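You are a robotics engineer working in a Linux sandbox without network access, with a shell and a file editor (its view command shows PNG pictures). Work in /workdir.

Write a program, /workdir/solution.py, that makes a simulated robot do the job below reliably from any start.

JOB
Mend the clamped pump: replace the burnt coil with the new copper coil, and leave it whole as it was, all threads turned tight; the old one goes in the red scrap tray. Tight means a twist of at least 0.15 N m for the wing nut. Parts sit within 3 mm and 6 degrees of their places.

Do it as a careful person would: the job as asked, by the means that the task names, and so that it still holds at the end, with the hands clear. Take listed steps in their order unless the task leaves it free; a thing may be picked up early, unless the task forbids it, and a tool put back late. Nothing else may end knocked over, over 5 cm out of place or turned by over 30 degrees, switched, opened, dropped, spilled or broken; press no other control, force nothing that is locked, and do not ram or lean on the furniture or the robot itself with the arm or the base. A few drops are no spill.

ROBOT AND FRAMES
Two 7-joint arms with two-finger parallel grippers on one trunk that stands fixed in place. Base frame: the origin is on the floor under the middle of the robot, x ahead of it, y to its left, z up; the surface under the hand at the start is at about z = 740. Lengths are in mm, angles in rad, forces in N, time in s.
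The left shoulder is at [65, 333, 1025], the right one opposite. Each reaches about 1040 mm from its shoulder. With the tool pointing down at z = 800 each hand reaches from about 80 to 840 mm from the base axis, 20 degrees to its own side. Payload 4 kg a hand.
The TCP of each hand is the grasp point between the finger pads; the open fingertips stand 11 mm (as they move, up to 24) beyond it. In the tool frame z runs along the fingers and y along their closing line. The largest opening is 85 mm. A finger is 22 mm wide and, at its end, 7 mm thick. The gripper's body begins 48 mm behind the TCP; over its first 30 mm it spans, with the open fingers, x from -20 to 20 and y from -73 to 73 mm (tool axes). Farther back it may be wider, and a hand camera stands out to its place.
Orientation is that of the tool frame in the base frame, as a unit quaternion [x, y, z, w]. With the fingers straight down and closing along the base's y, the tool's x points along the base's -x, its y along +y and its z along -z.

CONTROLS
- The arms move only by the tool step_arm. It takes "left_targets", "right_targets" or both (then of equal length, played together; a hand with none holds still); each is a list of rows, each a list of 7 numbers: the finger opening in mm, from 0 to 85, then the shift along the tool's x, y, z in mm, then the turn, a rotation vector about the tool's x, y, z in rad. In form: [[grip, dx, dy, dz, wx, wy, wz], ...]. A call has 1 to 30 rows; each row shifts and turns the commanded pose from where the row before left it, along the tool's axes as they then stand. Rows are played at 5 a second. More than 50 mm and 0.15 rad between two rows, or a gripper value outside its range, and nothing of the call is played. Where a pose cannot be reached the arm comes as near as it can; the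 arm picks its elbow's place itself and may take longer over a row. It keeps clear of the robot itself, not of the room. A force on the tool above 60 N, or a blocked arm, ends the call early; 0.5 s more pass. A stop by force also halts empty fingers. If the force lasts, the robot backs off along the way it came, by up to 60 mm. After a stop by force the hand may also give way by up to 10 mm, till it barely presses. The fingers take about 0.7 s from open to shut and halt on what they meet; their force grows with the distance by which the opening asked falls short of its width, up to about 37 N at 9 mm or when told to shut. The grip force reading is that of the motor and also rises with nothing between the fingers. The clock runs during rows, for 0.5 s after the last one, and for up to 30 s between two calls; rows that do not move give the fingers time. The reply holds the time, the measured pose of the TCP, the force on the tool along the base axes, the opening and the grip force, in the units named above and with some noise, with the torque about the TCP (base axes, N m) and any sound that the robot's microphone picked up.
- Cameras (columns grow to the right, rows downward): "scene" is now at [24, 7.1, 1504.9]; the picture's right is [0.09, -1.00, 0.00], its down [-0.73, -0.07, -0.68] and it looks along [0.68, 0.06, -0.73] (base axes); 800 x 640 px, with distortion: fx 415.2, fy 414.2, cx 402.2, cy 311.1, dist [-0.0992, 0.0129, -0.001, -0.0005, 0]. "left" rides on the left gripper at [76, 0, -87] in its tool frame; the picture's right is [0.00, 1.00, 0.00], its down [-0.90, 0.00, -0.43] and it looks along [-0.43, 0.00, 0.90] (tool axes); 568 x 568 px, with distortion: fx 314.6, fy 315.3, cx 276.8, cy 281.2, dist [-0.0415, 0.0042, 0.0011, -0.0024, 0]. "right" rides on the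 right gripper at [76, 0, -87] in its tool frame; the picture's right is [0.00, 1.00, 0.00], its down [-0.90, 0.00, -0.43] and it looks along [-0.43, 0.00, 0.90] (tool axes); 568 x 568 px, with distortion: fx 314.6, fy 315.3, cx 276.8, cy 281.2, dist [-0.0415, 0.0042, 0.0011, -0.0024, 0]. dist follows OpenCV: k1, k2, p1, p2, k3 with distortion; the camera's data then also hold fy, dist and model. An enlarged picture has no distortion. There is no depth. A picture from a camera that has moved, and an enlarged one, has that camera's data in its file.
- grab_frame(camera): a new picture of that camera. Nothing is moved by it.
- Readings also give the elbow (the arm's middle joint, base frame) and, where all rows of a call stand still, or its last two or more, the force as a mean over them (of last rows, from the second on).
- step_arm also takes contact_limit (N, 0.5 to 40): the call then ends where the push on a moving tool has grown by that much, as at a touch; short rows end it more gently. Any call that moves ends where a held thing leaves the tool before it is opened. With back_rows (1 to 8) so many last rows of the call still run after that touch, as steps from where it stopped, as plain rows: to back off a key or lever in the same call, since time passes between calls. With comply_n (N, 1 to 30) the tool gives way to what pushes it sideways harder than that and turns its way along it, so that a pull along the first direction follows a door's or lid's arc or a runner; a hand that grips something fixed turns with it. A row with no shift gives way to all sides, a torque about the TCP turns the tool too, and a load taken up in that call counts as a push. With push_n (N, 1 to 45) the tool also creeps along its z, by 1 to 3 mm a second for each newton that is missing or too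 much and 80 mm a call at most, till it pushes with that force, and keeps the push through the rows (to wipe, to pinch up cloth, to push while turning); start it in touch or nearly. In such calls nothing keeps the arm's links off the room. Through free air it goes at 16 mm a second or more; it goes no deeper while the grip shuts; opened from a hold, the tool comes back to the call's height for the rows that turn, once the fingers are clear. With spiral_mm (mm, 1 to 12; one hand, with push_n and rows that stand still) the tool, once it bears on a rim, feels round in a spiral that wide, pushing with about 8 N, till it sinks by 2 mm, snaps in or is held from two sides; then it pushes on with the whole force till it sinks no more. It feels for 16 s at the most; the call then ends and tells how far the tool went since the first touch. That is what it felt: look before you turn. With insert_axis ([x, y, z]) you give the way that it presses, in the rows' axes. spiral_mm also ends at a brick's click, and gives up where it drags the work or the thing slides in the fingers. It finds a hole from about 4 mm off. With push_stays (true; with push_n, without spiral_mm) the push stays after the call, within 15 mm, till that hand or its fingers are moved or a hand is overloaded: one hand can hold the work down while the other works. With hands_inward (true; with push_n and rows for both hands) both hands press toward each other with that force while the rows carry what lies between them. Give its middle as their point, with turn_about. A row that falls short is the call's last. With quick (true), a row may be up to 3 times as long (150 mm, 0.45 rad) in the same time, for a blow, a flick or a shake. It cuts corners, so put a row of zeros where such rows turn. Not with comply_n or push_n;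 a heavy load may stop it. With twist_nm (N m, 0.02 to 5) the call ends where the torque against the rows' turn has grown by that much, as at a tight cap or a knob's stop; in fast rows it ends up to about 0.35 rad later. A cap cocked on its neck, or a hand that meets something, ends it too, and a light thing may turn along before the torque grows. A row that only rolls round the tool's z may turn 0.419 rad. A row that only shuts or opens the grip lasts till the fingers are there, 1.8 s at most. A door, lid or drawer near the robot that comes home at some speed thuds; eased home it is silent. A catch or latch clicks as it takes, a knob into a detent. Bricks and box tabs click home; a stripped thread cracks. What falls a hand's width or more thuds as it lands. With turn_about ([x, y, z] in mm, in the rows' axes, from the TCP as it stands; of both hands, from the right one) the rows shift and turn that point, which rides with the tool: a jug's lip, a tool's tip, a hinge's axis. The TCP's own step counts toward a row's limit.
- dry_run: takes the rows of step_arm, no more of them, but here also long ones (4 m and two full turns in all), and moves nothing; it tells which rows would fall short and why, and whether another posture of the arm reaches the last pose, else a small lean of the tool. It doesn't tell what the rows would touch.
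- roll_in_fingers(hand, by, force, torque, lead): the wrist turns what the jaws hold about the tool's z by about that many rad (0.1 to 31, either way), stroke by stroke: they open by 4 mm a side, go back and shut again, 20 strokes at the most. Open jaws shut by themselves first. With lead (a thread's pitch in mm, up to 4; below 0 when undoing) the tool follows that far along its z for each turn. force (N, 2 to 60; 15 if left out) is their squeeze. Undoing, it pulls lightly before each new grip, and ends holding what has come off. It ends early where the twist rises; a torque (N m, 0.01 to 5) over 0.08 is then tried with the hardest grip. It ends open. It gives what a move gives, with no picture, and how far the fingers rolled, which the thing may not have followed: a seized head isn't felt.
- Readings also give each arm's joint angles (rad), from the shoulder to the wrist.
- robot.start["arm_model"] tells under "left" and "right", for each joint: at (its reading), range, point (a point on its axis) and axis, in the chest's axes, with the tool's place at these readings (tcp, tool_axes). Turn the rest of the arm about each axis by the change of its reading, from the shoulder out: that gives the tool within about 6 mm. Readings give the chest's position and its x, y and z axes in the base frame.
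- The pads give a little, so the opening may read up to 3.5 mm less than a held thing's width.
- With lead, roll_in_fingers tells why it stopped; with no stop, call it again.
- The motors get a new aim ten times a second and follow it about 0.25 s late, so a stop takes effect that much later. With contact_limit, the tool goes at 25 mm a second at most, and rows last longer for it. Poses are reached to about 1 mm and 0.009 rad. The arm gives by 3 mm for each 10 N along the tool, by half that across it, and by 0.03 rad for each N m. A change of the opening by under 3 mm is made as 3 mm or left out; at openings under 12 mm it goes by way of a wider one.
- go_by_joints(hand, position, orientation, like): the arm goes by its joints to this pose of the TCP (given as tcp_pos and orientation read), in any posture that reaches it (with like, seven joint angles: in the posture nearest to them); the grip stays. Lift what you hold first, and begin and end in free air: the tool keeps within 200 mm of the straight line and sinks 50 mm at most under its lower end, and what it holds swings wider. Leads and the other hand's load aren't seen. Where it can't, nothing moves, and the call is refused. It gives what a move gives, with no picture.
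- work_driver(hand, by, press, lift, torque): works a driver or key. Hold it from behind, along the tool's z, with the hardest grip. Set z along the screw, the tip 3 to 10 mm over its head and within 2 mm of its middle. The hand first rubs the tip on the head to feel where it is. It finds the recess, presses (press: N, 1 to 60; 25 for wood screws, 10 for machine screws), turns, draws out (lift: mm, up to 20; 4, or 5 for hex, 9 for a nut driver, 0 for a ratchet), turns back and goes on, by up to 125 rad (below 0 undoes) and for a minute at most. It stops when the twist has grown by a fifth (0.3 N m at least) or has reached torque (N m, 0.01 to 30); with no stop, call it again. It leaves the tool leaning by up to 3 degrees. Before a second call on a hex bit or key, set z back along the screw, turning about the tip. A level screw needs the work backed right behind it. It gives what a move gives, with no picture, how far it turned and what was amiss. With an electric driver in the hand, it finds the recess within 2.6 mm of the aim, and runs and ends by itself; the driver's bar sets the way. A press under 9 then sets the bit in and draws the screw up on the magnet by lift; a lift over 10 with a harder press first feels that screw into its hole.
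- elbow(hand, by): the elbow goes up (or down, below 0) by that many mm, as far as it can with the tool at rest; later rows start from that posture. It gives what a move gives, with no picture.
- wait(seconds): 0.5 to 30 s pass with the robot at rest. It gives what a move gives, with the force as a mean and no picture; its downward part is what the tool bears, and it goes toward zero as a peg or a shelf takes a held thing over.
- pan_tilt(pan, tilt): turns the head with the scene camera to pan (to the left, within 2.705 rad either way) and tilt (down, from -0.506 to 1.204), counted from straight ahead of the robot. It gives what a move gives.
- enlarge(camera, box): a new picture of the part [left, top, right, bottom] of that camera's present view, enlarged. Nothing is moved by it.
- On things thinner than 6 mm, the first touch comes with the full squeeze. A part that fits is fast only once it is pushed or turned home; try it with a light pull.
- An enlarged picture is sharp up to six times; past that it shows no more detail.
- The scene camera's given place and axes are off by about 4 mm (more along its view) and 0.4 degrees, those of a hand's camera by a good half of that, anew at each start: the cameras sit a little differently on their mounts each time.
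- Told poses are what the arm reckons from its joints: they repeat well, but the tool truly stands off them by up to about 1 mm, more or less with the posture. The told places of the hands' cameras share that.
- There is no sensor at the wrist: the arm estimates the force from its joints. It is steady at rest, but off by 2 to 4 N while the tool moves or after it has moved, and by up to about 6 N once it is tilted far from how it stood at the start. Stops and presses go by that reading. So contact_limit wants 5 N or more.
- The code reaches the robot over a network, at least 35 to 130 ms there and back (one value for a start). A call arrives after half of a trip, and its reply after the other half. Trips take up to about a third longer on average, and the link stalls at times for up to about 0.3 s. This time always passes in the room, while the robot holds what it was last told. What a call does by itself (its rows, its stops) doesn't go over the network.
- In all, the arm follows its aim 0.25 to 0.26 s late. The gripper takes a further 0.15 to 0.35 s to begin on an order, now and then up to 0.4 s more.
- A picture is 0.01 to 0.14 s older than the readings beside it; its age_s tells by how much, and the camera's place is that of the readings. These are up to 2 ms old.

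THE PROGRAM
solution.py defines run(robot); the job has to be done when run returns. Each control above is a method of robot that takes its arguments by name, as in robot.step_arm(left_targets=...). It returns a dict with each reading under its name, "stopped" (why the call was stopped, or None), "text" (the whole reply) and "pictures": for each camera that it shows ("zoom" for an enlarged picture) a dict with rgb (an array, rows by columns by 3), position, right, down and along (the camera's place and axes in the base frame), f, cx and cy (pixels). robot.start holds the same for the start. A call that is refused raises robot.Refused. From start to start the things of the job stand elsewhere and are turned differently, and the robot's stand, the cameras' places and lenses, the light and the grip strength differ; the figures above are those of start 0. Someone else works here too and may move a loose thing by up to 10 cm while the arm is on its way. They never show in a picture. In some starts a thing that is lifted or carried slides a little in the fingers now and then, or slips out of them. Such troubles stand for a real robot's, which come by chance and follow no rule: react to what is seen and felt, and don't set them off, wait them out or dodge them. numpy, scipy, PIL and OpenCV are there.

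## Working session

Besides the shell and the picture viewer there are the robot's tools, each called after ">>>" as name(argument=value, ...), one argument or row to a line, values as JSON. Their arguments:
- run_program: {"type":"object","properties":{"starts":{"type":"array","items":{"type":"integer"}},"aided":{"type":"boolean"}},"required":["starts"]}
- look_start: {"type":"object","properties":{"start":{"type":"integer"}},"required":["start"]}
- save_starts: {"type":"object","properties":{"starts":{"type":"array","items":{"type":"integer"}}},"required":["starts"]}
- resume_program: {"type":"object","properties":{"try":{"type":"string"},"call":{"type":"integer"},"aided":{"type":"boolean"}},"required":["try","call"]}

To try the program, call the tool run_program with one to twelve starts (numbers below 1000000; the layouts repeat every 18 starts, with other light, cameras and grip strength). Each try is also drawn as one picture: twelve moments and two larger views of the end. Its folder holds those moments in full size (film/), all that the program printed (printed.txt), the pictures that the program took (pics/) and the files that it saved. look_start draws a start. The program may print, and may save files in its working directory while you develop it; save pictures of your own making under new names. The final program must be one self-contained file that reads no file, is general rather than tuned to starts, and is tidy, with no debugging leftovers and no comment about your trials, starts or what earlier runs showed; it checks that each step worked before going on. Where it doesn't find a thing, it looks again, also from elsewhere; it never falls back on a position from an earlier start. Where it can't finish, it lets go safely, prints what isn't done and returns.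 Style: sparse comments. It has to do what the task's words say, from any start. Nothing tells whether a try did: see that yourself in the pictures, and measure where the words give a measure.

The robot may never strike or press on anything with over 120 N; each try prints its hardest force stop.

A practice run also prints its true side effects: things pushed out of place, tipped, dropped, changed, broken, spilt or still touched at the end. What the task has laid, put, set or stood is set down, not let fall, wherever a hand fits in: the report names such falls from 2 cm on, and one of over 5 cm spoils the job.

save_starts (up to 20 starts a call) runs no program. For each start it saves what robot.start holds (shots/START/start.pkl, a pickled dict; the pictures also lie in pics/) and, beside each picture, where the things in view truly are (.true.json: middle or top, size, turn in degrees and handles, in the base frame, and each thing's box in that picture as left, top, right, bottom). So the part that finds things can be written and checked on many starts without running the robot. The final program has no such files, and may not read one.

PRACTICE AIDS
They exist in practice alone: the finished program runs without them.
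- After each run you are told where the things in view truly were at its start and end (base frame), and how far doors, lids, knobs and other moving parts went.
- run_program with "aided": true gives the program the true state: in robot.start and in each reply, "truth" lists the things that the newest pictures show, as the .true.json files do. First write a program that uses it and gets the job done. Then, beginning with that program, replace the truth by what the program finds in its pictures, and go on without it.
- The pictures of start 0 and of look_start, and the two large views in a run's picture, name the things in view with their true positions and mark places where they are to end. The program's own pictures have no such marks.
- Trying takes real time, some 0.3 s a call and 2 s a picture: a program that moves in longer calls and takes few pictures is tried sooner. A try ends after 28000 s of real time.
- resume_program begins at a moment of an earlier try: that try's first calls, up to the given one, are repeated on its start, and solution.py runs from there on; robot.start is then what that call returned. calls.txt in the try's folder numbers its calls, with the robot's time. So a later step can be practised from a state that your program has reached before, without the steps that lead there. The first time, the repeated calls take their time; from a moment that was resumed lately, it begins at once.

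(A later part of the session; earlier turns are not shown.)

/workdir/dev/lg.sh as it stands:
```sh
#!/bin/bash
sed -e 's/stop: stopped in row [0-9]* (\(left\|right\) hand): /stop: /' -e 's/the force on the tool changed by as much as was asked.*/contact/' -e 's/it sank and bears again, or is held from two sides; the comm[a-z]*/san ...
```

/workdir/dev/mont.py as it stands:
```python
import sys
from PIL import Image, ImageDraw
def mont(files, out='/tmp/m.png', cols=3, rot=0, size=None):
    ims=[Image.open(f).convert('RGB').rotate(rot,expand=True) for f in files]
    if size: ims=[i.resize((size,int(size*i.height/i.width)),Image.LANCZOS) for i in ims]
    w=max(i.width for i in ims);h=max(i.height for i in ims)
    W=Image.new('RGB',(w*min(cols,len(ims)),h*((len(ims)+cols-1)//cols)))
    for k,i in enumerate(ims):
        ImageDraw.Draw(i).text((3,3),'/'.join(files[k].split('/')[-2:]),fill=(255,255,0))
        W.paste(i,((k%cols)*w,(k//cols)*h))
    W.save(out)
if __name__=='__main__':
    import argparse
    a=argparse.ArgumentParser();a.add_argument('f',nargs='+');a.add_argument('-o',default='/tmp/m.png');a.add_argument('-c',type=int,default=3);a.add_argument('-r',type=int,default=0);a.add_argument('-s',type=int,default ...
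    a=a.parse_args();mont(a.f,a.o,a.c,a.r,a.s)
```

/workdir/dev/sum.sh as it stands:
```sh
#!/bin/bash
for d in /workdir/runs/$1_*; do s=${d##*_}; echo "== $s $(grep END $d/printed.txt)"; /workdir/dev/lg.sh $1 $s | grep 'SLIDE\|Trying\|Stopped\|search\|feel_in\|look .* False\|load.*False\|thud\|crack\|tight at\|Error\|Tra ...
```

>>> run_program(
  starts=[1,2,3,4,6,7,8,10,11,13,14,17],
  aided=true,
)

```text
start 1: the program ran to its end; ended at 960 s after 601 calls; force stops 0; side effects: none; picture: runs/019_start1/film.png
truly, at the start (base frame, mm): copper coil middle [668.0, 221.0, 783.0], turned -90.0 degrees; new copper coil middle [742.0, 215.0, 759.0], turned -90.0 degrees; terminal bridge middle [668.0, 200.0, 807.0], turned -90.0 degrees; rotor housing middle [668.0, 200.0, 833.0], turned -90.0 degrees; seal ring middle [668.0, 200.0, 848.0], turned -90.0 degrees; volute cover middle [654.0, 200.0, 875.0], turned -90.0 degrees; wing nut middle [668.0, 253.0, 867.0], turned -90.0 degrees; wing nut middle [668.0, 147.0, 867.0], turned -90.0 degrees; burnt coil middle [668.0, 179.0, 783.0], turned -90.0 degrees; red scrap tray top [621.0, -23.0, 744.0], turned 93.0 degrees; red scrap tray middle [621.0, -23.0, 757.0], turned 93.0 degrees; shop towel middle [668.0, -227.0, 759.0], its own corners [[641.0, -194.0, 741.0], [611.0, -323.0, 743.0], [745.0, -273.0, 741.0], [655.0, -124.0, 741.0]], 18% lying open
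truly, at the end (base frame, mm): copper coil middle [668.0, 221.0, 783.0], turned -90.0 degrees; new copper coil middle [668.0, 179.0, 783.0], turned -90.0 degrees; terminal bridge middle [669.0, 200.0, 807.0], turned -90.0 degrees; rotor housing middle [669.0, 200.0, 833.0], turned -90.0 degrees; seal ring middle [669.0, 200.0, 848.0], turned -90.0 degrees; volute cover middle [655.0, 200.0, 875.0], turned -90.0 degrees; wing nut middle [820.0, 395.0, 746.0], turned -37.0 degrees; wing nut middle [668.0, 147.0, 867.0], turned -73.0 degrees; burnt coil middle [622.0, -24.0, 763.0], turned -88.0 degrees; red scrap tray top [621.0, -23.0, 744.0], turned 93.0 degrees; thumb nut middle [576.0, 573.0, 759.0], turned -90.0 degrees
..............................................................................................................................................................................................................................................................................................................................................................................................................................................................................................................................................................................................................................................................................................................................................................................................................................................................................................................................................................................................................................................................................................................................................................................................................................................................................................................................................................................................................................................................................................................................................................................................................................................................................................................................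.....................................................................................................................................................................................................................................................................................................................................................................................................................................................................................................................................................................................................................................................................................................................................................................................................................................................................

start 2: the program ran to its end; ended at 1112 s after 652 calls; force stops 0; side effects: none; picture: runs/019_start2/film.png
truly, at the start (base frame, mm): copper coil middle [668.0, 121.0, 783.0], turned -90.0 degrees; new copper coil middle [479.0, 10.0, 759.0], turned 64.0 degrees; terminal bridge middle [668.0, 100.0, 807.0], turned -90.0 degrees; rotor housing middle [668.0, 100.0, 833.0], turned -90.0 degrees; seal ring middle [668.0, 100.0, 848.0], turned -90.0 degrees; volute cover middle [654.0, 100.0, 875.0], turned -90.0 degrees; wing nut middle [668.0, 153.0, 867.0], turned -90.0 degrees; wing nut middle [668.0, 47.0, 867.0], turned -90.0 degrees; burnt coil middle [668.0, 79.0, 783.0], turned -90.0 degrees; red scrap tray top [728.0, -120.0, 744.0], turned -90.0 degrees
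truly, at the end (base frame, mm): copper coil middle [668.0, 121.0, 783.0], turned -90.0 degrees; new copper coil middle [668.0, 79.0, 783.0], turned 90.0 degrees; terminal bridge middle [667.0, 99.0, 807.0], turned -90.0 degrees; rotor housing middle [669.0, 100.0, 833.0], turned -90.0 degrees; seal ring middle [668.0, 100.0, 848.0], turned -90.0 degrees; volute cover middle [655.0, 100.0, 875.0], turned -90.0 degrees; wing nut middle [668.0, 153.0, 867.0], turned -61.0 degrees; wing nut middle [668.0, 47.0, 867.0], turned -71.0 degrees; burnt coil middle [729.0, -120.0, 763.0], turned 0.0 degrees; red scrap tray top [728.0, -120.0, 744.0], turned -90.0 degrees; thumb nut middle [576.0, 523.0, 759.0], turned -90.0 degrees; thumb nut middle [576.0, 473.0, 759.0], turned -90.0 degrees; thumb nut middle [576.0, 573.0, 759.0], turned -90.0 degrees
.....................................................................................................................................................................................................................................................................................................................................................................................................................................................................................................................................................................................................................................................................................................................................................................................................................................................................................................................................................................................................................................................................................................................................................................................................................................................................................................................................................................................................................................................................................................................................................................................................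..............................................................................................................................................................................................................................................................................................................................................................................................................................................................................................................................................................................................................................................................................................................................................................................................................................................................................................................................................................................................

start 3: the program ran to its end; ended at 1105 s after 678 calls; force stops 0; side effects: none; picture: runs/019_start3/film.png
truly, at the start (base frame, mm): copper coil middle [668.0, 121.0, 783.0], turned -90.0 degrees; new copper coil middle [682.0, -48.0, 759.0], turned -75.0 degrees; terminal bridge middle [668.0, 100.0, 807.0], turned -90.0 degrees; rotor housing middle [668.0, 100.0, 833.0], turned -90.0 degrees; seal ring middle [668.0, 100.0, 848.0], turned -90.0 degrees; volute cover middle [654.0, 100.0, 875.0], turned -90.0 degrees; wing nut middle [668.0, 153.0, 867.0], turned -90.0 degrees; wing nut middle [668.0, 47.0, 867.0], turned -90.0 degrees; burnt coil middle [668.0, 79.0, 783.0], turned -90.0 degrees; red scrap tray top [547.0, 54.0, 744.0], turned -97.0 degrees; thumb nut middle [576.0,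 473.0, 759.0], turned -90.0 degrees; rotor middle [688.0, 410.0, 824.0], turned -90.0 degrees; red scrap tray middle [547.0, 54.0, 757.0], turned -97.0 degrees; thumb nut middle [576.0, 523.0, 759.0], turned -90.0 degrees; spinner cap middle [631.0, 515.0, 763.0], turned -90.0 degrees; link plug middle [688.0, 465.0, 766.0], turned -90.0 degrees
truly, at the end (base frame, mm): copper coil middle [668.0, 121.0, 783.0], turned -90.0 degrees; new copper coil middle [668.0, 79.0, 783.0], turned -89.0 degrees; terminal bridge middle [668.0, 100.0, 807.0], turned 90.0 degrees; rotor housing middle [668.0, 100.0, 833.0], turned -90.0 degrees; seal ring middle [668.0, 100.0, 848.0], turned -90.0 degrees; volute cover middle [654.0, 100.0, 875.0], turned -91.0 degrees; wing nut middle [668.0, 153.0, 867.0], turned -60.0 degrees; wing nut middle [668.0, 47.0, 867.0], turned -70.0 degrees; burnt coil middle [546.0, 53.0, 763.0], turned -157.0 degrees; red scrap tray top [547.0, 54.0, 744.0], turned -97.0 degrees; thumb nut middle [576.0, 523.0, 759.0], turned -90.0 degrees; thumb nut middle [576.0, 473.0, 759.0], turned -90.0 degrees; thumb nut middle [576.0, 573.0, 759.0], turned -90.0 degrees
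................................................................................................................................................................................................................................................................................................................................................................................................................................................................................................................................................................................................................................................................................................................................................................................................................................................................................................................................................................................................................................................................................................................................................................................................................................................................................................................................................................................................................................................................................................................................................................................................................................................................................................................................................................................................................................................................................................................................................................................................................................................................................................................................................................................................................................................................................................................................................................................................................................................................................................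...................................................................................................

start 4: the program ran to its end; ended at 424 s after 237 calls; force stops 0; side effects: none; picture: runs/019_start4/film.png
truly, at the start (base frame, mm): copper coil middle [668.0, 121.0, 783.0], turned -90.0 degrees; new copper coil middle [571.0, 229.0, 759.0], turned 112.0 degrees; terminal bridge middle [668.0, 100.0, 807.0], turned -90.0 degrees; rotor housing middle [668.0, 100.0, 833.0], turned -90.0 degrees; seal ring middle [668.0, 100.0, 848.0], turned -90.0 degrees; volute cover middle [654.0, 100.0, 875.0], turned -90.0 degrees; wing nut middle [668.0, 153.0, 867.0], turned -90.0 degrees; wing nut middle [668.0, 47.0, 867.0], turned -90.0 degrees; burnt coil middle [668.0, 79.0, 783.0], turned -90.0 degrees; red scrap tray top [531.0, -41.0, 744.0], turned 48.0 degrees; red scrap tray middle [531.0, -41.0, 757.0], turned 48.0 degrees; thumb nut middle [576.0, 473.0, 759.0], turned -90.0 degrees; rotor middle [688.0, 410.0, 824.0], turned -90.0 degrees
truly, at the end (base frame, mm): copper coil middle [668.0, 121.0, 783.0], turned -90.0 degrees; new copper coil middle [571.0, 229.0, 759.0], turned 112.0 degrees; terminal bridge middle [668.0, 100.0, 807.0], turned -90.0 degrees; rotor housing middle [668.0, 100.0, 833.0], turned -90.0 degrees; pump impeller middle [668.0, 100.0, 840.0], turned -90.0 degrees; seal ring middle [668.0, 100.0, 848.0], turned -90.0 degrees; volute cover middle [413.0, 262.0, 763.0], turned -90.0 degrees; wing nut middle [400.0, 83.0, 749.0], turned 135.0 degrees; wing nut middle [453.0, 140.0, 749.0], turned -90.0 degrees; burnt coil middle [668.0, 79.0, 783.0], turned -90.0 degrees; red scrap tray top [531.0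, -41.0, 744.0], turned 48.0 degrees; thumb nut middle [576.0, 523.0, 759.0], turned -90.0 degrees; thumb nut middle [576.0, 473.0, 759.0], turned -90.0 degrees; thumb nut middle [576.0, 573.0, 759.0], turned -90.0 degrees
.................................................................................................................................................................................................................................................................................................................................................................................................................................................................................................................................................................................................................................................................................................................................................................................................................................................................................................................................................................................................................................................................................................................................................................................................................................................................................................................................................................................................................................................................................................................................................................................................................................................................................................................................................................................................................................................................................................................................................................................................................................................................................................................................................................................................................................................................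..................................................................................................................................................................................................................................................................................................................................

start 6: the program ran to its end; ended at 1078 s after 641 calls; force stops 0; side effects: none; picture: runs/019_start6/film.png
truly, at the start (base frame, mm): copper coil middle [668.0, 121.0, 783.0], turned -90.0 degrees; new copper coil middle [520.0, -96.0, 759.0], turned 2.0 degrees; terminal bridge middle [668.0, 100.0, 807.0], turned -90.0 degrees; rotor housing middle [668.0, 100.0, 833.0], turned -90.0 degrees; seal ring middle [668.0, 100.0, 848.0], turned -90.0 degrees; volute cover middle [654.0, 100.0, 875.0], turned -90.0 degrees; wing nut middle [668.0, 153.0, 867.0], turned -90.0 degrees; wing nut middle [668.0, 47.0, 867.0], turned -90.0 degrees; burnt coil middle [668.0, 79.0, 783.0], turned -90.0 degrees; red scrap tray top [667.0, -74.0, 744.0], turned -15.0 degrees; red scrap tray middle [667.0, -74.0, 757.0], turned -15.0 degrees; shop towel middle [668.0, -327.0, 759.0], its own corners [[641.0, -294.0, 741.0], [611.0, -423.0, 743.0], [745.0, -373.0, 741.0], [655.0, -224.0, 741.0]], 18% lying open
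truly, at the end (base frame, mm): copper coil middle [668.0, 121.0, 783.0], turned -90.0 degrees; new copper coil middle [668.0, 78.0, 783.0], turned 90.0 degrees; terminal bridge middle [668.0, 100.0, 807.0], turned -90.0 degrees; rotor housing middle [669.0, 100.0, 833.0], turned -90.0 degrees; seal ring middle [669.0, 100.0, 848.0], turned -90.0 degrees; volute cover middle [655.0, 100.0, 875.0], turned -90.0 degrees; wing nut middle [668.0, 153.0, 867.0], turned -50.0 degrees; wing nut middle [668.0, 47.0, 867.0], turned -70.0 degrees; burnt coil middle [667.0, -74.0, 763.0], turned -76.0 degrees; red scrap tray top [667.0, -74.0, 744.0], turned -15.0 degrees; thumb nut middle [576.0, 523.0, 759.0], turned -90.0 degrees; thumb nut middle [576.0, 473.0, 759.0], turned -90.0 degrees; thumb nut middle [576.0, 573.0, 759.0], turned -90.0 degrees
....................................................................................................................................................................................................................................................................................................................................................................................................................................................................................................................................................................................................................................................................................................................................................................................................................................................................................................................................................................................................................................................................................................................................................................................................................................................................................................................................................................................................................................................................................................................................................................................................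...............................................................................................................................................................................................................................................................................................................................................................................................................................................................................................................................................................................................................................................................................................................................................................................................................................................................................................................................................................................................

start 7: the program ran to its end; ended at 1125 s after 678 calls; force stops 0; side effects: none; picture: runs/019_start7/film.png
truly, at the start (base frame, mm): copper coil middle [618.0, 71.0, 783.0], turned -90.0 degrees; new copper coil middle [593.0, 218.0, 759.0], turned -4.0 degrees; terminal bridge middle [618.0, 50.0, 807.0], turned -90.0 degrees; rotor housing middle [618.0, 50.0, 833.0], turned -90.0 degrees; seal ring middle [618.0, 50.0, 848.0], turned -90.0 degrees; volute cover middle [604.0, 50.0, 875.0], turned -90.0 degrees; wing nut middle [618.0, 103.0, 867.0], turned -90.0 degrees; wing nut middle [618.0, -3.0, 867.0], turned -90.0 degrees; burnt coil middle [618.0, 29.0, 783.0], turned -90.0 degrees; red scrap tray top [611.0, -171.0, 744.0], turned -157.0 degrees; red scrap tray middle [611.0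, -171.0, 757.0], turned -157.0 degrees
truly, at the end (base frame, mm): copper coil middle [618.0, 71.0, 783.0], turned -90.0 degrees; new copper coil middle [618.0, 29.0, 783.0], turned -90.0 degrees; terminal bridge middle [618.0, 49.0, 807.0], turned -90.0 degrees; rotor housing middle [617.0, 49.0, 833.0], turned -90.0 degrees; seal ring middle [618.0, 50.0, 848.0], turned -90.0 degrees; volute cover middle [605.0, 50.0, 875.0], turned -90.0 degrees; wing nut middle [618.0, 103.0, 867.0], turned 116.0 degrees; wing nut middle [618.0, -3.0, 867.0], turned -74.0 degrees; burnt coil middle [611.0, -171.0, 763.0], turned 113.0 degrees; red scrap tray top [611.0, -171.0, 744.0], turned -157.0 degrees; thumb nut middle [526.0, 523.0, 759.0], turned -90.0 degrees; thumb nut middle [526.0, 473.0, 759.0], turned -90.0 degrees; thumb nut middle [526.0, 573.0, 759.0], turned -90.0 degrees; thumb nut middle [526.0, 423.0, 759.0], turned -90.0 degrees; spinner cap middle [581.0, 465.0, 763.0], turned -90.0 degrees; drive collar middle [581.0, 540.0, 757.0], turned -90.0 degrees
..............................................................................................................................................................................................................................................................................................................................................................................................................................................................................................................................................................................................................................................................................................................................................................................................................................................................................................................................................................................................................................................................................................................................................................................................................................................................................................................................................................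.....................................................................................................................................................................................................................................................................................................................................................................................................................................................................................................................................................................................................................................................................................................................................................................................................................................................................................................................................................................................................................................................................................................................................................................................................................................

start 8: the program ran to its end; ended at 820 s after 483 calls; force stops 0; side effects: none; picture: runs/019_start8/film.png
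truly, at the start (base frame, mm): copper coil middle [618.0, 171.0, 783.0], turned -90.0 degrees; new copper coil middle [479.0, 5.0, 759.0], turned -59.0 degrees; terminal bridge middle [618.0, 150.0, 807.0], turned -90.0 degrees; rotor housing middle [618.0, 150.0, 833.0], turned -90.0 degrees; seal ring middle [618.0, 150.0, 848.0], turned -90.0 degrees; volute cover middle [604.0, 150.0, 875.0], turned -90.0 degrees; wing nut middle [618.0, 203.0, 867.0], turned -90.0 degrees; wing nut middle [618.0, 97.0, 867.0], turned -90.0 degrees; burnt coil middle [618.0, 129.0, 783.0], turned -90.0 degrees; red scrap tray top [678.0, -70.0, 744.0], turned -90.0 degrees; shop towel middle [618.0, -277.0, 759.0], its own corners [[591.0, -244.0, 741.0], [561.0, -373.0, 743.0], [695.0, -323.0, 741.0], [605.0, -174.0, 741.0]], 18% lying open; red scrap tray middle [678.0, -70.0, 757.0], turned -90.0 degrees
truly, at the end (base frame, mm): copper coil middle [618.0, 171.0, 783.0], turned -90.0 degrees; new copper coil middle [618.0, 129.0, 783.0], turned -90.0 degrees; terminal bridge middle [618.0, 150.0, 807.0], turned -90.0 degrees; rotor housing middle [619.0, 150.0, 833.0], turned -90.0 degrees; seal ring middle [619.0, 150.0, 848.0], turned -92.0 degrees; volute cover middle [605.0, 150.0, 875.0], turned -90.0 degrees; wing nut middle [448.0, 230.0, 749.0], turned 135.0 degrees; wing nut middle [440.0, 168.0, 746.0], turned -56.0 degrees; burnt coil middle [678.0, -70.0, 763.0], turned 0.0 degrees; red scrap tray top [678.0, -70.0, 744.0], turned -90.0 degrees; thumb nut middle [526.0, 523.0, 759.0], turned -90.0 degrees; thumb nut middle [526.0, 573.0, 759.0], turned -90.0 degrees; thumb nut middle [526.0, 623.0, 759.0], turned -90.0 degrees; thumb nut middle [526.0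, 673.0, 759.0], turned -90.0 degrees; spinner cap middle [581.0, 565.0, 763.0], turned -90.0 degrees
..........................................................................................................................................................................................................................................................................................................................................................................................................................................................................................................................................................................................................................................................................................................................................................................................................................................................................................................................................................................................................................................................................................................................................................................................................................................................................................................................................................................................................................................................................................................................................................................................................................................................................................................................................................................................................................................................................................................................................................................................................................................................................................................................................................................................................................................................................................................................................................................................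.........................................................................................................................................................................................................

start 10: the program ran to its end; ended at 1141 s after 673 calls; force stops 0; side effects: none; picture: runs/019_start10/film.png
truly, at the start (base frame, mm): copper coil middle [668.0, 121.0, 783.0], turned -90.0 degrees; new copper coil middle [527.0, 126.0, 759.0], turned -168.0 degrees; terminal bridge middle [668.0, 100.0, 807.0], turned -90.0 degrees; rotor housing middle [668.0, 100.0, 833.0], turned -90.0 degrees; seal ring middle [668.0, 100.0, 848.0], turned -90.0 degrees; volute cover middle [654.0, 100.0, 875.0], turned -90.0 degrees; wing nut middle [668.0, 153.0, 867.0], turned -90.0 degrees; wing nut middle [668.0, 47.0, 867.0], turned -90.0 degrees; burnt coil middle [668.0, 79.0, 783.0], turned -90.0 degrees; red scrap tray top [728.0, -120.0, 744.0], turned -90.0 degrees; thumb nut middle [576.0, 473.0, 759.0], turned -90.0 degrees; rotor middle [688.0, 410.0, 824.0], turned -90.0 degrees; thumb nut middle [576.0, 523.0, 759.0], turned -90.0 degrees; spinner cap middle [631.0, 515.0, 763.0], turned -90.0 degrees; link plug middle [688.0, 465.0, 766.0], turned -90.0 degrees
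truly, at the end (base frame, mm): copper coil middle [668.0, 121.0, 783.0], turned -90.0 degrees; new copper coil middle [668.0, 78.0, 783.0], turned 90.0 degrees; terminal bridge middle [668.0, 100.0, 807.0], turned -90.0 degrees; rotor housing middle [668.0, 99.0, 833.0], turned -90.0 degrees; seal ring middle [669.0, 99.0, 848.0], turned -90.0 degrees; volute cover middle [654.0, 99.0, 875.0], turned -90.0 degrees; wing nut middle [668.0, 153.0, 867.0], turned 102.0 degrees; wing nut middle [668.0, 47.0, 867.0], turned -82.0 degrees; burnt coil middle [728.0, -121.0, 763.0], turned 0.0 degrees; red scrap tray top [728.0, -120.0, 744.0], turned -90.0 degrees; thumb nut middle [576.0, 523.0, 759.0], turned -90.0 degrees; thumb nut middle [576.0, 473.0, 759.0], turned -90.0 degrees; thumb nut middle [576.0, 573.0, 759.0], turned -90.0 degrees
.......................................................................................................................................................................................................................................................................................................................................................................................................................................................................................................................................................................................................................................................................................................................................................................................................................................................................................................................................................................................................................................................................................................................................................................................................................................................................................................................................................................................................................................................................................................................................................................................................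............................................................................................................................................................................................................................................................................................................................................................................................................................................................................................................................................................................................................................................................................................................................................................................................................................................................................................................................................................................................

start 11: the program ran to its end; ended at 1072 s after 671 calls; force stops 0; side effects: none; picture: runs/019_start11/film.png
truly, at the start (base frame, mm): copper coil middle [618.0, 171.0, 783.0], turned -90.0 degrees; new copper coil middle [481.0, -155.0, 759.0], turned -32.0 degrees; terminal bridge middle [618.0, 150.0, 807.0], turned -90.0 degrees; rotor housing middle [618.0, 150.0, 833.0], turned -90.0 degrees; seal ring middle [618.0, 150.0, 848.0], turned -90.0 degrees; volute cover middle [604.0, 150.0, 875.0], turned -90.0 degrees; wing nut middle [618.0, 203.0, 867.0], turned -90.0 degrees; wing nut middle [618.0, 97.0, 867.0], turned -90.0 degrees; burnt coil middle [618.0, 129.0, 783.0], turned -90.0 degrees; red scrap tray top [643.0, -6.0, 744.0], turned 91.0 degrees; red scrap tray middle [643.0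, -6.0, 757.0], turned 91.0 degrees; rotor middle [638.0, 460.0, 824.0], turned -90.0 degrees; thumb nut middle [526.0, 523.0, 759.0], turned -90.0 degrees; shop towel middle [618.0, -277.0, 759.0], its own corners [[591.0, -244.0, 741.0], [561.0, -373.0, 743.0], [695.0, -323.0, 741.0], [605.0, -174.0, 741.0]], 18% lying open
truly, at the end (base frame, mm): copper coil middle [618.0, 171.0, 783.0], turned -90.0 degrees; new copper coil middle [618.0, 129.0, 783.0], turned 90.0 degrees; terminal bridge middle [618.0, 151.0, 807.0], turned -90.0 degrees; rotor housing middle [619.0, 149.0, 833.0], turned -90.0 degrees; seal ring middle [619.0, 149.0, 848.0], turned -90.0 degrees; volute cover middle [605.0, 150.0, 875.0], turned -90.0 degrees; wing nut middle [618.0, 203.0, 867.0], turned -84.0 degrees; wing nut middle [618.0, 97.0, 867.0], turned 103.0 degrees; burnt coil middle [642.0, -6.0, 763.0], turned 30.0 degrees; red scrap tray top [643.0, -6.0, 744.0], turned 91.0 degrees; thumb nut middle [526.0, 523.0, 759.0], turned -90.0 degrees; thumb nut middle [526.0, 573.0, 759.0], turned -90.0 degrees; thumb nut middle [526.0, 623.0, 759.0], turned -90.0 degrees; thumb nut middle [526.0, 673.0, 759.0], turned -90.0 degrees; spinner cap middle [581.0, 565.0, 763.0], turned -90.0 degrees
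................................................................................................................................................................................................................................................................................................................................................................................................................................................................................................................................................................................................................................................................................................................................................................................................................................................................................................................................................................................................................................................................................................................................................................................................................................................................................................................................................................................................................................................................................................................................................................................................................................................................................................................................................................................................................................................................................................................................................................................................................................................................................................................................................................................................................................................................................................................................................................................................................................................................................................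...................................................................................................

start 13: the program ran to its end; ended at 1160 s after 695 calls; force stops 0; side effects: none; picture: runs/019_start13/film.png
truly, at the start (base frame, mm): copper coil middle [618.0, 71.0, 783.0], turned -90.0 degrees; new copper coil middle [496.0, -211.0, 759.0], turned 74.0 degrees; terminal bridge middle [618.0, 50.0, 807.0], turned -90.0 degrees; rotor housing middle [618.0, 50.0, 833.0], turned -90.0 degrees; volute cover middle [604.0, 50.0, 875.0], turned -90.0 degrees; wing nut middle [618.0, 103.0, 867.0], turned -90.0 degrees; wing nut middle [618.0, -3.0, 867.0], turned -90.0 degrees; burnt coil middle [618.0, 29.0, 783.0], turned -90.0 degrees; red scrap tray top [683.0, -106.0, 744.0], turned -75.0 degrees; red scrap tray middle [683.0, -106.0, 757.0], turned -75.0 degrees; thumb nut middle [526.0, 423.0, 759.0], turned -90.0 degrees; rotor middle [638.0, 360.0, 824.0], turned -90.0 degrees; thumb nut middle [526.0, 473.0, 759.0], turned -90.0 degrees; shop towel middle [618.0, -377.0, 759.0], its own corners [[591.0, -344.0, 741.0], [561.0, -473.0, 743.0], [695.0, -423.0, 741.0], [605.0, -274.0, 741.0]], 18% lying open
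truly, at the end (base frame, mm): copper coil middle [618.0, 71.0, 783.0], turned -90.0 degrees; new copper coil middle [618.0, 29.0, 783.0], turned 90.0 degrees; terminal bridge middle [618.0, 51.0, 807.0], turned -90.0 degrees; rotor housing middle [618.0, 50.0, 833.0], turned -90.0 degrees; seal ring middle [618.0, 50.0, 848.0], turned -91.0 degrees; volute cover middle [604.0, 51.0, 875.0], turned -90.0 degrees; wing nut middle [618.0, 103.0, 867.0], turned -78.0 degrees; wing nut middle [618.0, -3.0, 867.0], turned 163.0 degrees; burnt coil middle [683.0, -106.0, 763.0], turned -135.0 degrees; red scrap tray top [683.0, -106.0, 744.0], turned -75.0 degrees; thumb nut middle [526.0, 523.0, 759.0], turned -90.0 degrees; thumb nut middle [526.0, 473.0, 759.0], turned -90.0 degrees; thumb nut middle [526.0, 573.0, 759.0], turned -90.0 degrees; thumb nut middle [526.0, 423.0, 759.0], turned -90.0 degrees; spinner cap middle [581.0, 465.0, 763.0], turned -90.0 degrees; drive collar middle [581.0, 540.0, 757.0], turned -90.0 degrees
.......................................................................................................................................................................................................................................................................................................................................................................................................................................................................................................................................................................................................................................................................................................................................................................................................................................................................................................................................................................................................................................................................................................................................................................................................................................................................................................................................................................................................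............................................................................................................................................................................................................................................................................................................................................................................................................................................................................................................................................................................................................................................................................................................................................................................................................................................................................................................................................................................................................................................................................................................................................................................................

start 14: the program ran to its end; ended at 1076 s after 668 calls; force stops 0; side effects: none; picture: runs/019_start14/film.png
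truly, at the start (base frame, mm): copper coil middle [668.0, 121.0, 783.0], turned -90.0 degrees; new copper coil middle [552.0, 54.0, 759.0], turned -162.0 degrees; terminal bridge middle [668.0, 100.0, 807.0], turned -90.0 degrees; rotor housing middle [668.0, 100.0, 833.0], turned -90.0 degrees; seal ring middle [668.0, 100.0, 848.0], turned -90.0 degrees; volute cover middle [654.0, 100.0, 875.0], turned -90.0 degrees; wing nut middle [668.0, 153.0, 867.0], turned -90.0 degrees; wing nut middle [668.0, 47.0, 867.0], turned -90.0 degrees; burnt coil middle [668.0, 79.0, 783.0], turned -90.0 degrees; red scrap tray top [627.0, -134.0, 744.0], turned -115.0 degrees; red scrap tray middle [627.0, -134.0, 757.0], turned -115.0 degrees; shop towel middle [668.0, -327.0, 759.0], its own corners [[641.0, -294.0, 741.0], [611.0, -423.0, 743.0], [745.0, -373.0, 741.0], [655.0, -224.0, 741.0]], 18% lying open
truly, at the end (base frame, mm): copper coil middle [668.0, 121.0, 783.0], turned -90.0 degrees; new copper coil middle [668.0, 79.0, 783.0], turned -90.0 degrees; terminal bridge middle [668.0, 100.0, 807.0], turned -90.0 degrees; rotor housing middle [669.0, 100.0, 833.0], turned -90.0 degrees; seal ring middle [669.0, 101.0, 848.0], turned -90.0 degrees; volute cover middle [655.0, 101.0, 875.0], turned -90.0 degrees; wing nut middle [668.0, 153.0, 867.0], turned -61.0 degrees; wing nut middle [668.0, 47.0, 867.0], turned -70.0 degrees; burnt coil middle [625.0, -134.0, 763.0], turned -25.0 degrees; red scrap tray top [627.0, -134.0, 744.0], turned -115.0 degrees; thumb nut middle [576.0, 523.0, 759.0], turned -90.0 degrees; thumb nut middle [576.0, 473.0, 759.0], turned -90.0 degrees; thumb nut middle [576.0, 573.0, 759.0], turned -90.0 degrees
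................................................................................................................................................................................................................................................................................................................................................................................................................................................................................................................................................................................................................................................................................................................................................................................................................................................................................................................................................................................................................................................................................................................................................................................................................................................................................................................................................................................................................................................................................................................................................................................................................................................................................................................................................................................................................................................................................................................................................................................................................................................................................................................................................................................................................................................................................................................................................................................................................................................................................................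...................................................................................................

start 17: the program ran to its end; ended at 1105 s after 664 calls; force stops 0; side effects: none; picture: runs/019_start17/film.png
truly, at the start (base frame, mm): copper coil middle [618.0, 71.0, 783.0], turned -90.0 degrees; new copper coil middle [475.0, 110.0, 759.0], turned 66.0 degrees; terminal bridge middle [618.0, 50.0, 807.0], turned -90.0 degrees; rotor housing middle [618.0, 50.0, 833.0], turned -90.0 degrees; seal ring middle [618.0, 50.0, 848.0], turned -90.0 degrees; volute cover middle [604.0, 50.0, 875.0], turned -90.0 degrees; wing nut middle [618.0, 103.0, 867.0], turned -90.0 degrees; wing nut middle [618.0, -3.0, 867.0], turned -90.0 degrees; burnt coil middle [618.0, 29.0, 783.0], turned -90.0 degrees; red scrap tray top [672.0, -111.0, 744.0], turned 120.0 degrees; red scrap tray middle [672.0, -111.0, 757.0], turned 120.0 degrees; rotor middle [638.0, 360.0, 824.0], turned -90.0 degrees; thumb nut middle [526.0, 423.0, 759.0], turned -90.0 degrees; shop towel middle [618.0, -377.0, 759.0], its own corners [[591.0, -344.0, 741.0], [561.0, -473.0, 743.0], [695.0, -423.0, 741.0], [605.0, -274.0, 741.0]], 18% lying open
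truly, at the end (base frame, mm): copper coil middle [618.0, 71.0, 783.0], turned -90.0 degrees; new copper coil middle [618.0, 28.0, 783.0], turned 90.0 degrees; terminal bridge middle [617.0, 49.0, 807.0], turned -90.0 degrees; rotor housing middle [618.0, 50.0, 833.0], turned -90.0 degrees; seal ring middle [618.0, 50.0, 848.0], turned -90.0 degrees; volute cover middle [605.0, 50.0, 875.0], turned -90.0 degrees; wing nut middle [618.0, 103.0, 867.0], turned -64.0 degrees; wing nut middle [618.0, -3.0, 867.0], turned 154.0 degrees; burnt coil middle [670.0, -111.0, 763.0], turned -150.0 degrees; red scrap tray top [672.0, -111.0, 744.0], turned 120.0 degrees; thumb nut middle [526.0, 523.0, 759.0], turned -90.0 degrees; thumb nut middle [526.0, 473.0, 759.0], turned -90.0 degrees; thumb nut middle [526.0, 573.0, 759.0], turned -90.0 degrees; thumb nut middle [526.0, 423.0, 759.0], turned -90.0 degrees; spinner cap middle [581.0, 465.0, 763.0], turned -90.0 degrees; drive collar middle [581.0, 540.0, 757.0], turned -90.0 degrees
.......................................................................................................................................................................................................................................................................................................................................................................................................................................................................................................................................................................................................................................................................................................................................................................................................................................................................................................................................................................................................................................................................................................................................................................................................................................................................................................................................................................................................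............................................................................................................................................................................................................................................................................................................................................................................................................................................................................................................................................................................................................................................................................................................................................................................................................................................................................................................................................................................................................................................................................................................................................................................................
```

```bash
cd /workdir; dev/sum.sh 019 12
```

```text
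== start1  601  959.7  END
 15 16.9 search new coil
 253 417.3 stop: the held thing left the tool; the commanded pose is now the ['heard: thud'] 
 253 417.3 TRUE SLIDE second wing nut [ -51.9 -166.8 188.8] tilt 0 foot 740.0
Trying again: the second wing nut slipped out of the fingers.
 253 417.3 search second wing nut
 279 469.8 stop: the held thing left the tool; the commanded pose is now the ['heard: thud'] 
 279 469.8 TRUE SLIDE cover [ 24.3 -26. 144.6] tilt 0 foot 740.0
Trying again: the cover slipped out of the fingers.
 279 469.8 search cover
 362 602.1 stop: the held thing left the tool; the commanded pose is now the ['heard: thud'] 
 362 602.1 TRUE SLIDE new coil [ -0.4 -0.7 156.3] tilt 0 foot 740.0
Trying again: the new coil slipped out of the fingers.
== start10  673 1140.9  END
The first wing nut is tight at 0.96 N m.
The second wing nut is tight at 0.68 N m.
== start11  671 1072.2  END
Trying again: the cover has shifted in the fingers.
 409 656.6 TRUE SLIDE cover [ -1.8 -0.4 -13.1] tilt 0 foot 760.0
 443 702.3 feel_in left -> gap -0.9 off [-1.6 -0.9] TRUE [618.0, 97.0] foot 864.0 y255.0 t0
The first wing nut is tight at 0.94 N m.
The second wing nut is tight at 0.92 N m.
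== start13  695 1159.7  END
 305 517.4 TRUE SLIDE terminal bridge [ 1.8 -8.7 51.1] tilt 0 foot 740.0
Trying again: the terminal bridge slipped out of the fingers.
 305 517.4 search terminal bridge
 347 585.2 TRUE SLIDE new coil [ -1.5 -0.8 135.3] tilt 0 foot 740.0
Trying again: the new coil slipped out of the fingers.
 347 585.2 search new coil
 359 602.5 TRUE SLIDE new coil [ 1.3 0.8 -134.3] tilt 0 foot 760.0
 389 646.8 TRUE SLIDE terminal bridge [ 0.3 -0.1 3. ] tilt 1 foot 838.0
 463 760.8 feel_in right -> gap -0.6 off [-1.4 1.6] TRUE [618.0, -3.0] foot 864.0 y-52.0 t0
The first wing nut is tight at 0.88 N m.
 585 976.5 feel_in left -> gap -0.5 off [-0.1 -0.1] TRUE [618.0, 103.0] foot 864.0 y76.0 t0
The second wing nut is tight at 1.03 N m.
== start14  668 1076.3  END
Trying again: the fingers missed the first wing nut.
 400 648.5 look left first wing nut -> False [482.4 188.8 740.1] y0.6 l0.0 TRUE [508.0, 123.0] foot 740.0 y-4.0 t0
 400 648.5 search first wing nut
 426 686.6 feel_in left -> gap -0.1 off [0.1 0.1] TRUE [668.0, 47.0] foot 864.0 y72.0 t0
The first wing nut is tight at 0.75 N m.
The second wing nut is tight at 0.77 N m.
== start17  664 1104.8  END
 344 595.5 feel_in right -> gap -1.6 off [-0. -1.5] TRUE [618.0, 28.0] foot 764.0 y180.0 t0
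The first wing nut is tight at 0.77 N m.
The second wing nut is tight at 0.63 N m.
== start2  652 1111.5  END
The first wing nut is tight at 0.77 N m.
The second wing nut is tight at 0.80 N m.
== start3  678 1105.5  END
Trying again: the fingers missed the terminal bridge.
 353 571.4 look left terminal bridge -> False [370.2 56.3 740.1] y0.2 l0.1 TRUE [328.0, 85.0] foot 740.0 y-18.0 t0
 353 571.4 search terminal bridge
The first wing nut is tight at 0.53 N m.
 572 927.9 feel_in left -> gap -0.5 off [ 0.3 -1.4] TRUE [668.0, 153.0] foot 864.0 y81.0 t0
The second wing nut is tight at 0.76 N m.
== start4  237  424.4  END
Stopped: no hand can get at the rotor housing. Not done: take off the rotor housing; take off the terminal bridge; tell which coil is burnt; scrap the
== start6  641 1077.6  END
The first wing nut is tight at 0.66 N m.
The second wing nut is tight at 0.68 N m.
== start7  678 1124.7  END
 237 422.6 TRUE SLIDE second wing nut [-3. 0.5 0.6] tilt 0 foot 781.0
The first wing nut is tight at 0.80 N m.
The second wing nut is tight at 0.65 N m.
== start8  483  819.7  END
 287 505.1 TRUE SLIDE burnt coil [-1.8 -0.2 4.6] tilt 0 foot 893.0
 309 537.1 TRUE SLIDE new coil [ 15.7 -236.8 151.8] tilt 82 foot 741.0
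Trying again: the new coil slipped out of the fingers.
 309 537.1 search new coil
Trying again: the left hand met something on its way.
Trying again: the new coil has shifted in the fingers.
 374 654.8 TRUE SLIDE new coil [ 3. 0.5 -6.4] tilt 180 foot 760.0
 421 729.3 TRUE SLIDE rotor housing [ 2.1 19.9 99. ] tilt 0 foot 740.0
Trying again: the rotor housing slipped out of the fingers.
 421 729.3 search rotor housing
 434 749.8 TRUE SLIDE rotor housing [ -2.1 -19.8 -99.9] tilt 0 foot 760.0
 468 797.8 feel_in left -> gap -0.1 off [-0.1 -0.3] TRUE [605.0, 150.0] foot 852.0 y0.0 t0
```

```bash
cd /workdir && dev/lg.sh 019 start1 | grep -v 'turn_nut\|comes_off\|shut_on left .* nut\|refit_pump\|^\.\.\.' | sed -n '/^ 253/,$p' | grep -v 'match .* 0\.[0-2]' | cut -c1-170 | awk 'NR<22 || /^ (5[3-9]|6)/ || !/^ [0-9]/'
```

```text
 253 417.3 stop: the held thing left the tool; the commanded pose is now the ['heard: thud'] 
 253 417.3 TRUE SLIDE second wing nut [ -51.9 -166.8 188.8] tilt 0 foot 740.0
Trying again: the second wing nut slipped out of the fingers.
 253 417.3 search second wing nut
 256 424.7 hunt_on_pump left second wing nut
 262 434.4 match NUT 0.30 (tint 0.30) [680.9 271.9 747.8] y0.1 l90.0
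 265 434.4 match NUT 0.39 (tint 0.55) [710.6 280.9 747.8] y-8.2 l90.0
 267 434.4 match NUT 0.57 (tint 0.80) [749.6 231.6 747.8] y2.1 l90.0
 268 434.4 match NUT 0.55 (tint 0.91) [723. 185.8 747.8] y-86.2 l90.0
 269 434.4 deliver cover bench
 269 434.4 plan cover -> 112 ('left', 'w', 28, 'tool', ([ 0., 0., -1.]), ([ 0., -1., 0.]))
 269 434.4 take left cover
 273 459.3 match COVER 0.79 (tint 0.92) [668. 199.5 853.2] y0.1 l0.1
 273 459.3 look left cover -> True [668. 199.5 853.2] y0.1 l0.1 TRUE [654.0, 200.0] foot 852.0 y0.0 t0
 276 465.0 shut_on left cover -> 28.0 [667.4 200. 903.2] j [ 0.1 0.9 -0.3 1. 0.2 1.3 1.2] TRUE [654.0, 200.0] foot 852.0 y0.0 t0
 277 466.6 set_down left bench
 279 469.8 stop: the held thing left the tool; the commanded pose is now the ['heard: thud'] 
 279 469.8 TRUE SLIDE cover [ 24.3 -26. 144.6] tilt 0 foot 740.0
Trying again: the cover slipped out of the fingers.
 279 469.8 search cover
 283 474.4 match COVER 0.79 (tint 0.89) [538. 320. 741.] y-0.2 l0.0
Trying again: the new coil slipped out of the fingers.
The first wing nut is tight at 0.96 N m.
 599 954.6 deliver second wing nut seat
 599 954.6 plan second wing nut -> 1152 None
Stopped: no hand can get at the second wing nut. Not done: fit the second wing nut.
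 601 959.7 END
```

```bash
cd /workdir && dev/lg.sh 019 start8 | grep -v 'turn_nut\|comes_off\|refit_pump\|^\.\.\.' | sed -n '/^ 309/,$p' | grep -v 'match .* 0\.[0-2]' | cut -c1-170 | awk '/^ (3[0-7]|4[7-9])/ || !/^ [0-9]/'; echo; dev/lg.sh 019 start4 | grep  'set_down\|look left\|plan' | cut -c1-170 | tail
```

```text
 309 537.1 stop: the held thing left the tool; the commanded pose is now the 
 309 537.1 TRUE SLIDE new coil [ 15.7 -236.8 151.8] tilt 82 foot 741.0
Trying again: the new coil slipped out of the fingers.
 309 537.1 search new coil
 312 545.1 hunt_on_pump left new coil
 315 547.9 match COIL 0.53 (tint 0.62) [612.7 135.4 790.9] y0.3 l10.8
 320 552.9 match COIL 0.37 (tint 0.91) [633.2 -78.9 759.5] y-0.1 l90.0
 321 552.9 match COIL 0.80 (tint 0.70) [394.7 151.9 757.5] y-83.8 l90.0
 321 552.9 plan new coil -> 936 ('left', 'w', np.float64(37.00098763681203), 'tool', ([-0., 0., -1.]), ([-1. , -0.1, -0. ]))
 321 552.9 take left new coil
 325 569.7 match COIL 0.89 (tint 0.82) [394.1 153.3 757.5] y-83.7 l90.0
 325 569.7 look left new coil -> True [394.1 153.3 757.5] y-83.7 l90.0 TRUE [374.0, 150.0] foot 740.0 y7.0 t90
 332 579.1 shut_on left new coil -> 38.0 [375.6 151.4 771.2] j [ 0.2 0.7 -0.5 2.1 0.6 0.5 1.9] TRUE [374.0, 151.0] foot 740.0 y22.0 t90
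 333 580.5 set_down left bench
 337 587.8 match COIL 0.90 (tint 0.76) [366.1 -67.7 786.8] y-44.7 l22.7
 337 587.8 look_at_load left -> True slid [ 1.1 -0.1 0.7] [0.2 0.2 0. ] [366.1 -67.7 786.8] y-44.7 l22.7 TRUE [361.0, -73.0] foot 780.0 y135.0 t157
 339 592.1 stop: contact
 339 592.1 lower left 5 -> gap -0.6 off [-0. -0.4] TRUE [362.0, -73.0] foot 740.0 y135.0 t157
 341 595.5 stop: the arm was blocked; the commanded pose is now the measured 
Trying again: the left hand met something on its way.
 341 595.5 plan new coil -> 2 ('left', 'w', 38, 'tool', ([ 0.3, 0.3, -0.9]), ([-0.6, -0.7, -0.4]))
 341 595.5 take left new coil
 348 610.6 match COIL 0.49 (tint 0.59) [372.4 -65.4 747. ] y-49.0 l22.4
 348 610.6 look left new coil -> True [372.4 -65.4 747. ] y-49.0 l22.4 TRUE [370.0, -65.0] foot 740.0 y135.0 t180
 351 616.5 shut_on left new coil -> 38.0 [362.2 -74.1 781.4] j [ 0.9 0.9 -0.4 1.6 0.8 1. 0.7] TRUE [371.0, -66.0] foot 740.0 y131.0 t180
 352 617.9 insert left
 356 627.3 match COIL 0.78 (tint 0.82) [620.5 129.9 890.6] y180.0 l19.0
 356 627.3 look_at_load left -> True slid [-10. 0.4 9. ] [-0. 19. 0.1] [620.5 129.9 890.6] y180.0 l19.0 TRUE [620.0, 124.0] foot 885.0 y0.0 t157
Trying again: the new coil has shifted in the fingers.
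 356 627.3 set_down left bench
 360 636.2 match COIL 0.78 (tint 0.81) [360.8 212.4 780.4] y-0.2 l0.2
 360 636.2 look_at_load left -> True slid [-9.7 -0.4 8.8] [ 0. 18.9 0.3] [360.8 212.4 780.4] y-0.2 l0.2 TRUE [361.0, 211.0] foot 779.0 y180.0 t176
 363 640.8 stop: contact
 363 640.8 lower left 5 -> gap 0.3 off [ 0.6 -0.3] TRUE [360.0, 211.0] foot 740.0 y180.0 t177
 365 643.6 let_go left bench -> Mz -0.03
 366 643.6 match COIL 0.92 (tint 0.86) [360.9 210.7 740.3] y1.0 l0.1
 366 643.6 look left new coil -> True [360.9 210.7 740.3] y1.0 l0.1 
 366 643.6 plan new coil -> 2 ('left', 'w', 38, 'tool', ([ 0., 0., -1.]), ([ 0., -1., -0.]))
 366 643.6 take left new coil
 370 647.7 match COIL 0.86 (tint 0.79) [360.6 210.7 740.6] y0.8 l0.1
 370 647.7 look left new coil -> True [360.6 210.7 740.6] y0.8 l0.1 
 373 653.4 shut_on left new coil -> 38.0 [360.9 211.2 777.8] j [ 0.2 0.6 -0.2 2.3 0.3 0.4 0.9] TRUE [361.0, 210.0] foot 740.0 y180.0 t180
 374 654.8 TRUE SLIDE new coil [ 3. 0.5 -6.4] tilt 180 foot 760.0
 374 654.8 insert left
 377 661.6 match COIL 0.87 (tint 0.80) [621.2 129. 895.2] y-179.9 l0.4
 377 661.6 look_at_load left -> True slid [0.8 0.8 0.9] [-0.1 -0.1 0.2] [621.2 129. 895.2] y-179.9 l0.4 TRUE [620.0, 129.0] foot 895.0 y0.0 t179
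Trying again: the rotor housing slipped out of the fingers.
 470 800.8 let_go left seat -> Mz 0.01
 472 800.8 match COVER 0.72 (tint 0.93) [619.6 150.1 852.3] y0.2 l0.3
 472 800.8 look left cover -> True [619.6 150.1 852.3] y0.2 l0.3 TRUE [605.0, 150.0] foot 852.0 y0.0 t0
 472 800.8 deliver first wing nut seat
 472 800.8 plan first wing nut -> 8 ('left', 'w', 3.2, 'tool', ([-0., 0., -1.]), ([0.7, 0.7, 0. ]))
 472 800.8 take left first wing nut
 476 806.3 look left first wing nut -> False [450.3 152.5 740.5] y44.8 l0.0 TRUE [440.0, 168.0] foot 735.0 y34.0 t120
 476 806.3 search first wing nut
 481 811.7 match NUT 0.66 (tint 0.98) [445.5 161.6 750.8] y-145.7 l120.0
 481 811.7 plan first wing nut -> 1152 None
Stopped: no hand can get at the first wing nut. Not done: fit the first wing nut; fit the second wing nut.
 483 819.7 END

 114 214.0 plan second wing nut -> 128 ('left', 'w', 3.2, 'tool', ([ 0., 0., -1.]), ([1., 0., 0.]))
 118 217.5 look left second wing nut -> True [666.9 152.4 858.4] y180.0 l0.1 TRUE [668.0, 153.0] foot 858.0 y0.0 t0
 205 373.2 set_down left bench
 213 389.0 look left second wing nut -> True [399. 82.5 740.8] y45.3 l0.0 TRUE [400.0, 83.0] foot 740.0 y225.0 t0
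 213 389.0 plan cover -> 16 ('left', 'w', 28, 'tool', ([ 0., 0., -1.]), ([ 0., -1., 0.]))
 218 393.8 look left cover -> True [667.2 99.3 853.1] y0.1 l0.2 TRUE [654.0, 100.0] foot 852.0 y0.0 t0
 225 403.8 set_down left bench
 234 416.9 look left cover -> True [425.7 261.8 740.7] y0.2 l0.0 TRUE [413.0, 262.0] foot 740.0 y0.0 t0
 234 416.9 plan rotor housing -> 8 None
 234 416.9 plan rotor housing -> 0 None
```

```bash
cd /workdir && dev/lg.sh 019 start1 | sed -n '/^ 24[6-9]/,/^ 269/p' | cut -c1-170; sed -n '249,254p' runs/019_start1/calls.txt; ls runs/019_start1/ | head -80 | tr '\n' ' '; python3 dev/mont.py runs/019_start1/v0258.jpg runs/019_start1/v0262.jpg runs/019_start1/v0265.jpg runs/019_start1/v0267.jpg runs/019_start1/v0268.jpg runs/019_start1/pics/*26[01]_*.png -c 3 -s 420 -o /tmp/m.png
```

```text
 249 410.5 shut_on left second wing nut -> 3.2 [668.1 252.8 900.9] j [-0.3 1.1 -1.1 1. 0.9 1.5 1. ] TRUE [668.0, 253.0] foot 864.0 y-90.0 t0
 250 413.7 turn_nut left -3.1414474335792884 0.3 -> 6.25 w 3.2 Mz 0.06 [668.1 252.2 901.2] TRUE [668.0, 252.0] foot 864.0 y90.0 t0
 251 414.9 comes_off left -> True [667.8 252.4 905. ]
 252 416.0 set_down left bench
 253 417.3 stop: the held thing left the tool; the commanded pose is now the ['heard: thud'] 
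 253 417.3 TRUE SLIDE second wing nut [ -51.9 -166.8 188.8] tilt 0 foot 740.0
Trying again: the second wing nut slipped out of the fingers.
 253 417.3 search second wing nut
 256 424.7 hunt_on_pump left second wing nut
 258 427.5 refit_pump left -> [667.7 199.7 741. ] y0.1 l0.0
 259 427.5 match NUT 0.26 (tint 0.97) [668.6 242.9 863.5] y103.5 l15.8
 262 434.4 match NUT 0.11 (tint 0.00) [666. 262.5 741. ] y170.6 l0.0
 262 434.4 match NUT 0.30 (tint 0.30) [680.9 271.9 747.8] y0.1 l90.0
 263 434.4 match NUT 0.10 (tint 0.00) [663.9 262.4 741. ] y171.3 l0.0
 263 434.4 match NUT 0.15 (tint 0.52) [667.8 262.8 757.3] y154.6 l90.0
 264 434.4 match NUT 0.14 (tint 0.64) [623.2 277.2 750.5] y147.0 l0.0
 264 434.4 match NUT 0.28 (tint 0.52) [615. 258.5 747.8] y84.1 l90.0
 265 434.4 match NUT 0.16 (tint 0.08) [725. 264.1 750.5] y90.1 l0.0
 265 434.4 match NUT 0.39 (tint 0.55) [710.6 280.9 747.8] y-8.2 l90.0
 266 434.4 match NUT 0.03 (tint 0.00) [626.6 245.5 741. ] y87.8 l0.0
 266 434.4 match NUT 0.15 (tint 0.73) [613.8 251.2 751.4] y86.5 l120.0
 267 434.4 match NUT 0.09 (tint 0.03) [747. 196.3 741. ] y179.6 l0.0
 267 434.4 match NUT 0.57 (tint 0.80) [749.6 231.6 747.8] y2.1 l90.0
 268 434.4 match NUT 0.26 (tint 0.26) [725.2 181. 750.5] y90.0 l0.0
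 268 434.4 match NUT 0.55 (tint 0.91) [723. 185.8 747.8] y-86.2 l90.0
 269 434.4 match NUT 0.00 (tint 0.00) [562.5 190. 741. ] y0.0 l0.0
249 410.5 s step_arm
250 413.7 s step_arm
251 414.9 s step_arm
252 416.0 s step_arm
253 417.3 s step_arm
254 418.3 s step_arm
calls.txt film film.png pics printed.txt solution.py v0004.jpg v0006.jpg v0008.jpg v0009.jpg v0010.jpg v0011.jpg v0012.jpg v0013.jpg v0014.jpg v0020.jpg v0023.jpg v0026.jpg v0029.jpg v0032.jpg v0033.jpg v0034.jpg v0037.jpg v0038.jpg v0041.jpg v0042.jpg v0043.jpg v0044.jpg v0045.jpg v0048.jpg v0051.jpg v0052.jpg v0053.jpg v0054.jpg v0058.jpg v0059.jpg v0060.jpg v0061.jpg v0062.jpg v0063.jpg v0066.jpg v0070.jpg v0159.jpg v0163.jpg v0259.jpg v0262.jpg v0263.jpg v0264.jpg v0265.jpg v0266.jpg v0267.jpg v0268.jpg v0269.jpg v0273.jpg v0283.jpg v0287.jpg v0298.jpg v0303.jpg v0308.jpg v0318.jpg v0323.jpg v0330.jpg v0341.jpg v0342.jpg v0350.jpg v0354.jpg v0366.jpg v0369.jpg v0373.jpg v0376.jpg v0377.jpg v0380.jpg v0384.jpg v0394.jpg v0406.jpg v0410.jpg v0420.jpg v0431.jpg v0435.jpg v0443.jpg Traceback (most recent call last):
  File "/workdir/dev/mont.py", line 15, in <module>
    a=a.parse_args();mont(a.f,a.o,a.c,a.r,a.s)
                     ~~~~^^^^^^^^^^^^^^^^^^^^^
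  File "/workdir/dev/mont.py", line 4, in mont
    ims=[Image.open(f).convert('RGB').rotate(rot,expand=True) for f in files]
         ~~~~~~~~~~^^^
    fp = builtins.open(filename, "rb")
FileNotFoundError: [Errno 2] No such file or directory: 'runs/019_start1/v0258.jpg'
```

```bash
cd /workdir && ls runs/019_start1/pics | sed -n '1,400p' | tr '\n' ' ' | cut -c1-900; python3 dev/mont.py runs/019_start1/v0259.jpg runs/019_start1/v0265.jpg runs/019_start1/v0267.jpg runs/019_start1/v0268.jpg -c 4 -s 320 -o /tmp/m.png; ls runs/019_start1/film
```

```text
000_left.json 000_left.png 000_right.json 000_right.png 000_scene.json 000_scene.png 005_zoom.json 005_zoom.png 006_zoom.json 006_zoom.png 007_zoom.json 007_zoom.png 008_zoom.json 008_zoom.png 009_zoom.json 009_zoom.png 010_zoom.json 010_zoom.png 011_zoom.json 011_zoom.png 012_zoom.json 012_zoom.png 013_zoom.json 013_zoom.png 014_zoom.json 014_zoom.png 016_zoom.json 016_zoom.png 017_zoom.json 017_zoom.png 018_zoom.json 018_zoom.png 024_zoom.json 024_zoom.png 028_zoom.json 028_zoom.png 032_zoom.json 032_zoom.png 035_zoom.json 035_zoom.png 038_zoom.json 038_zoom.png 039_zoom.json 039_zoom.png 040_zoom.json 040_zoom.png 041_zoom.json 041_zoom.png 043_zoom.json 043_zoom.png 044_zoom.json 044_zoom.png 045_zoom.json 045_zoom.png 048_zoom.json 048_zoom.png 049_zoom.json 049_zoom.png 050_zoom.json 050_zoom.png 052_zoom.json 052_zoom.png 053_zoom.json 053_zoom.png 054_zoom.json 054_zoom.png 057_z
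00_0s.png
01_42s.png
02_79s.png
03_121s.png
04_171s.png
05_241s.png
06_332s.png
07_459s.png
08_630s.png
09_738s.png
10_865s.png
11_960s.png
```

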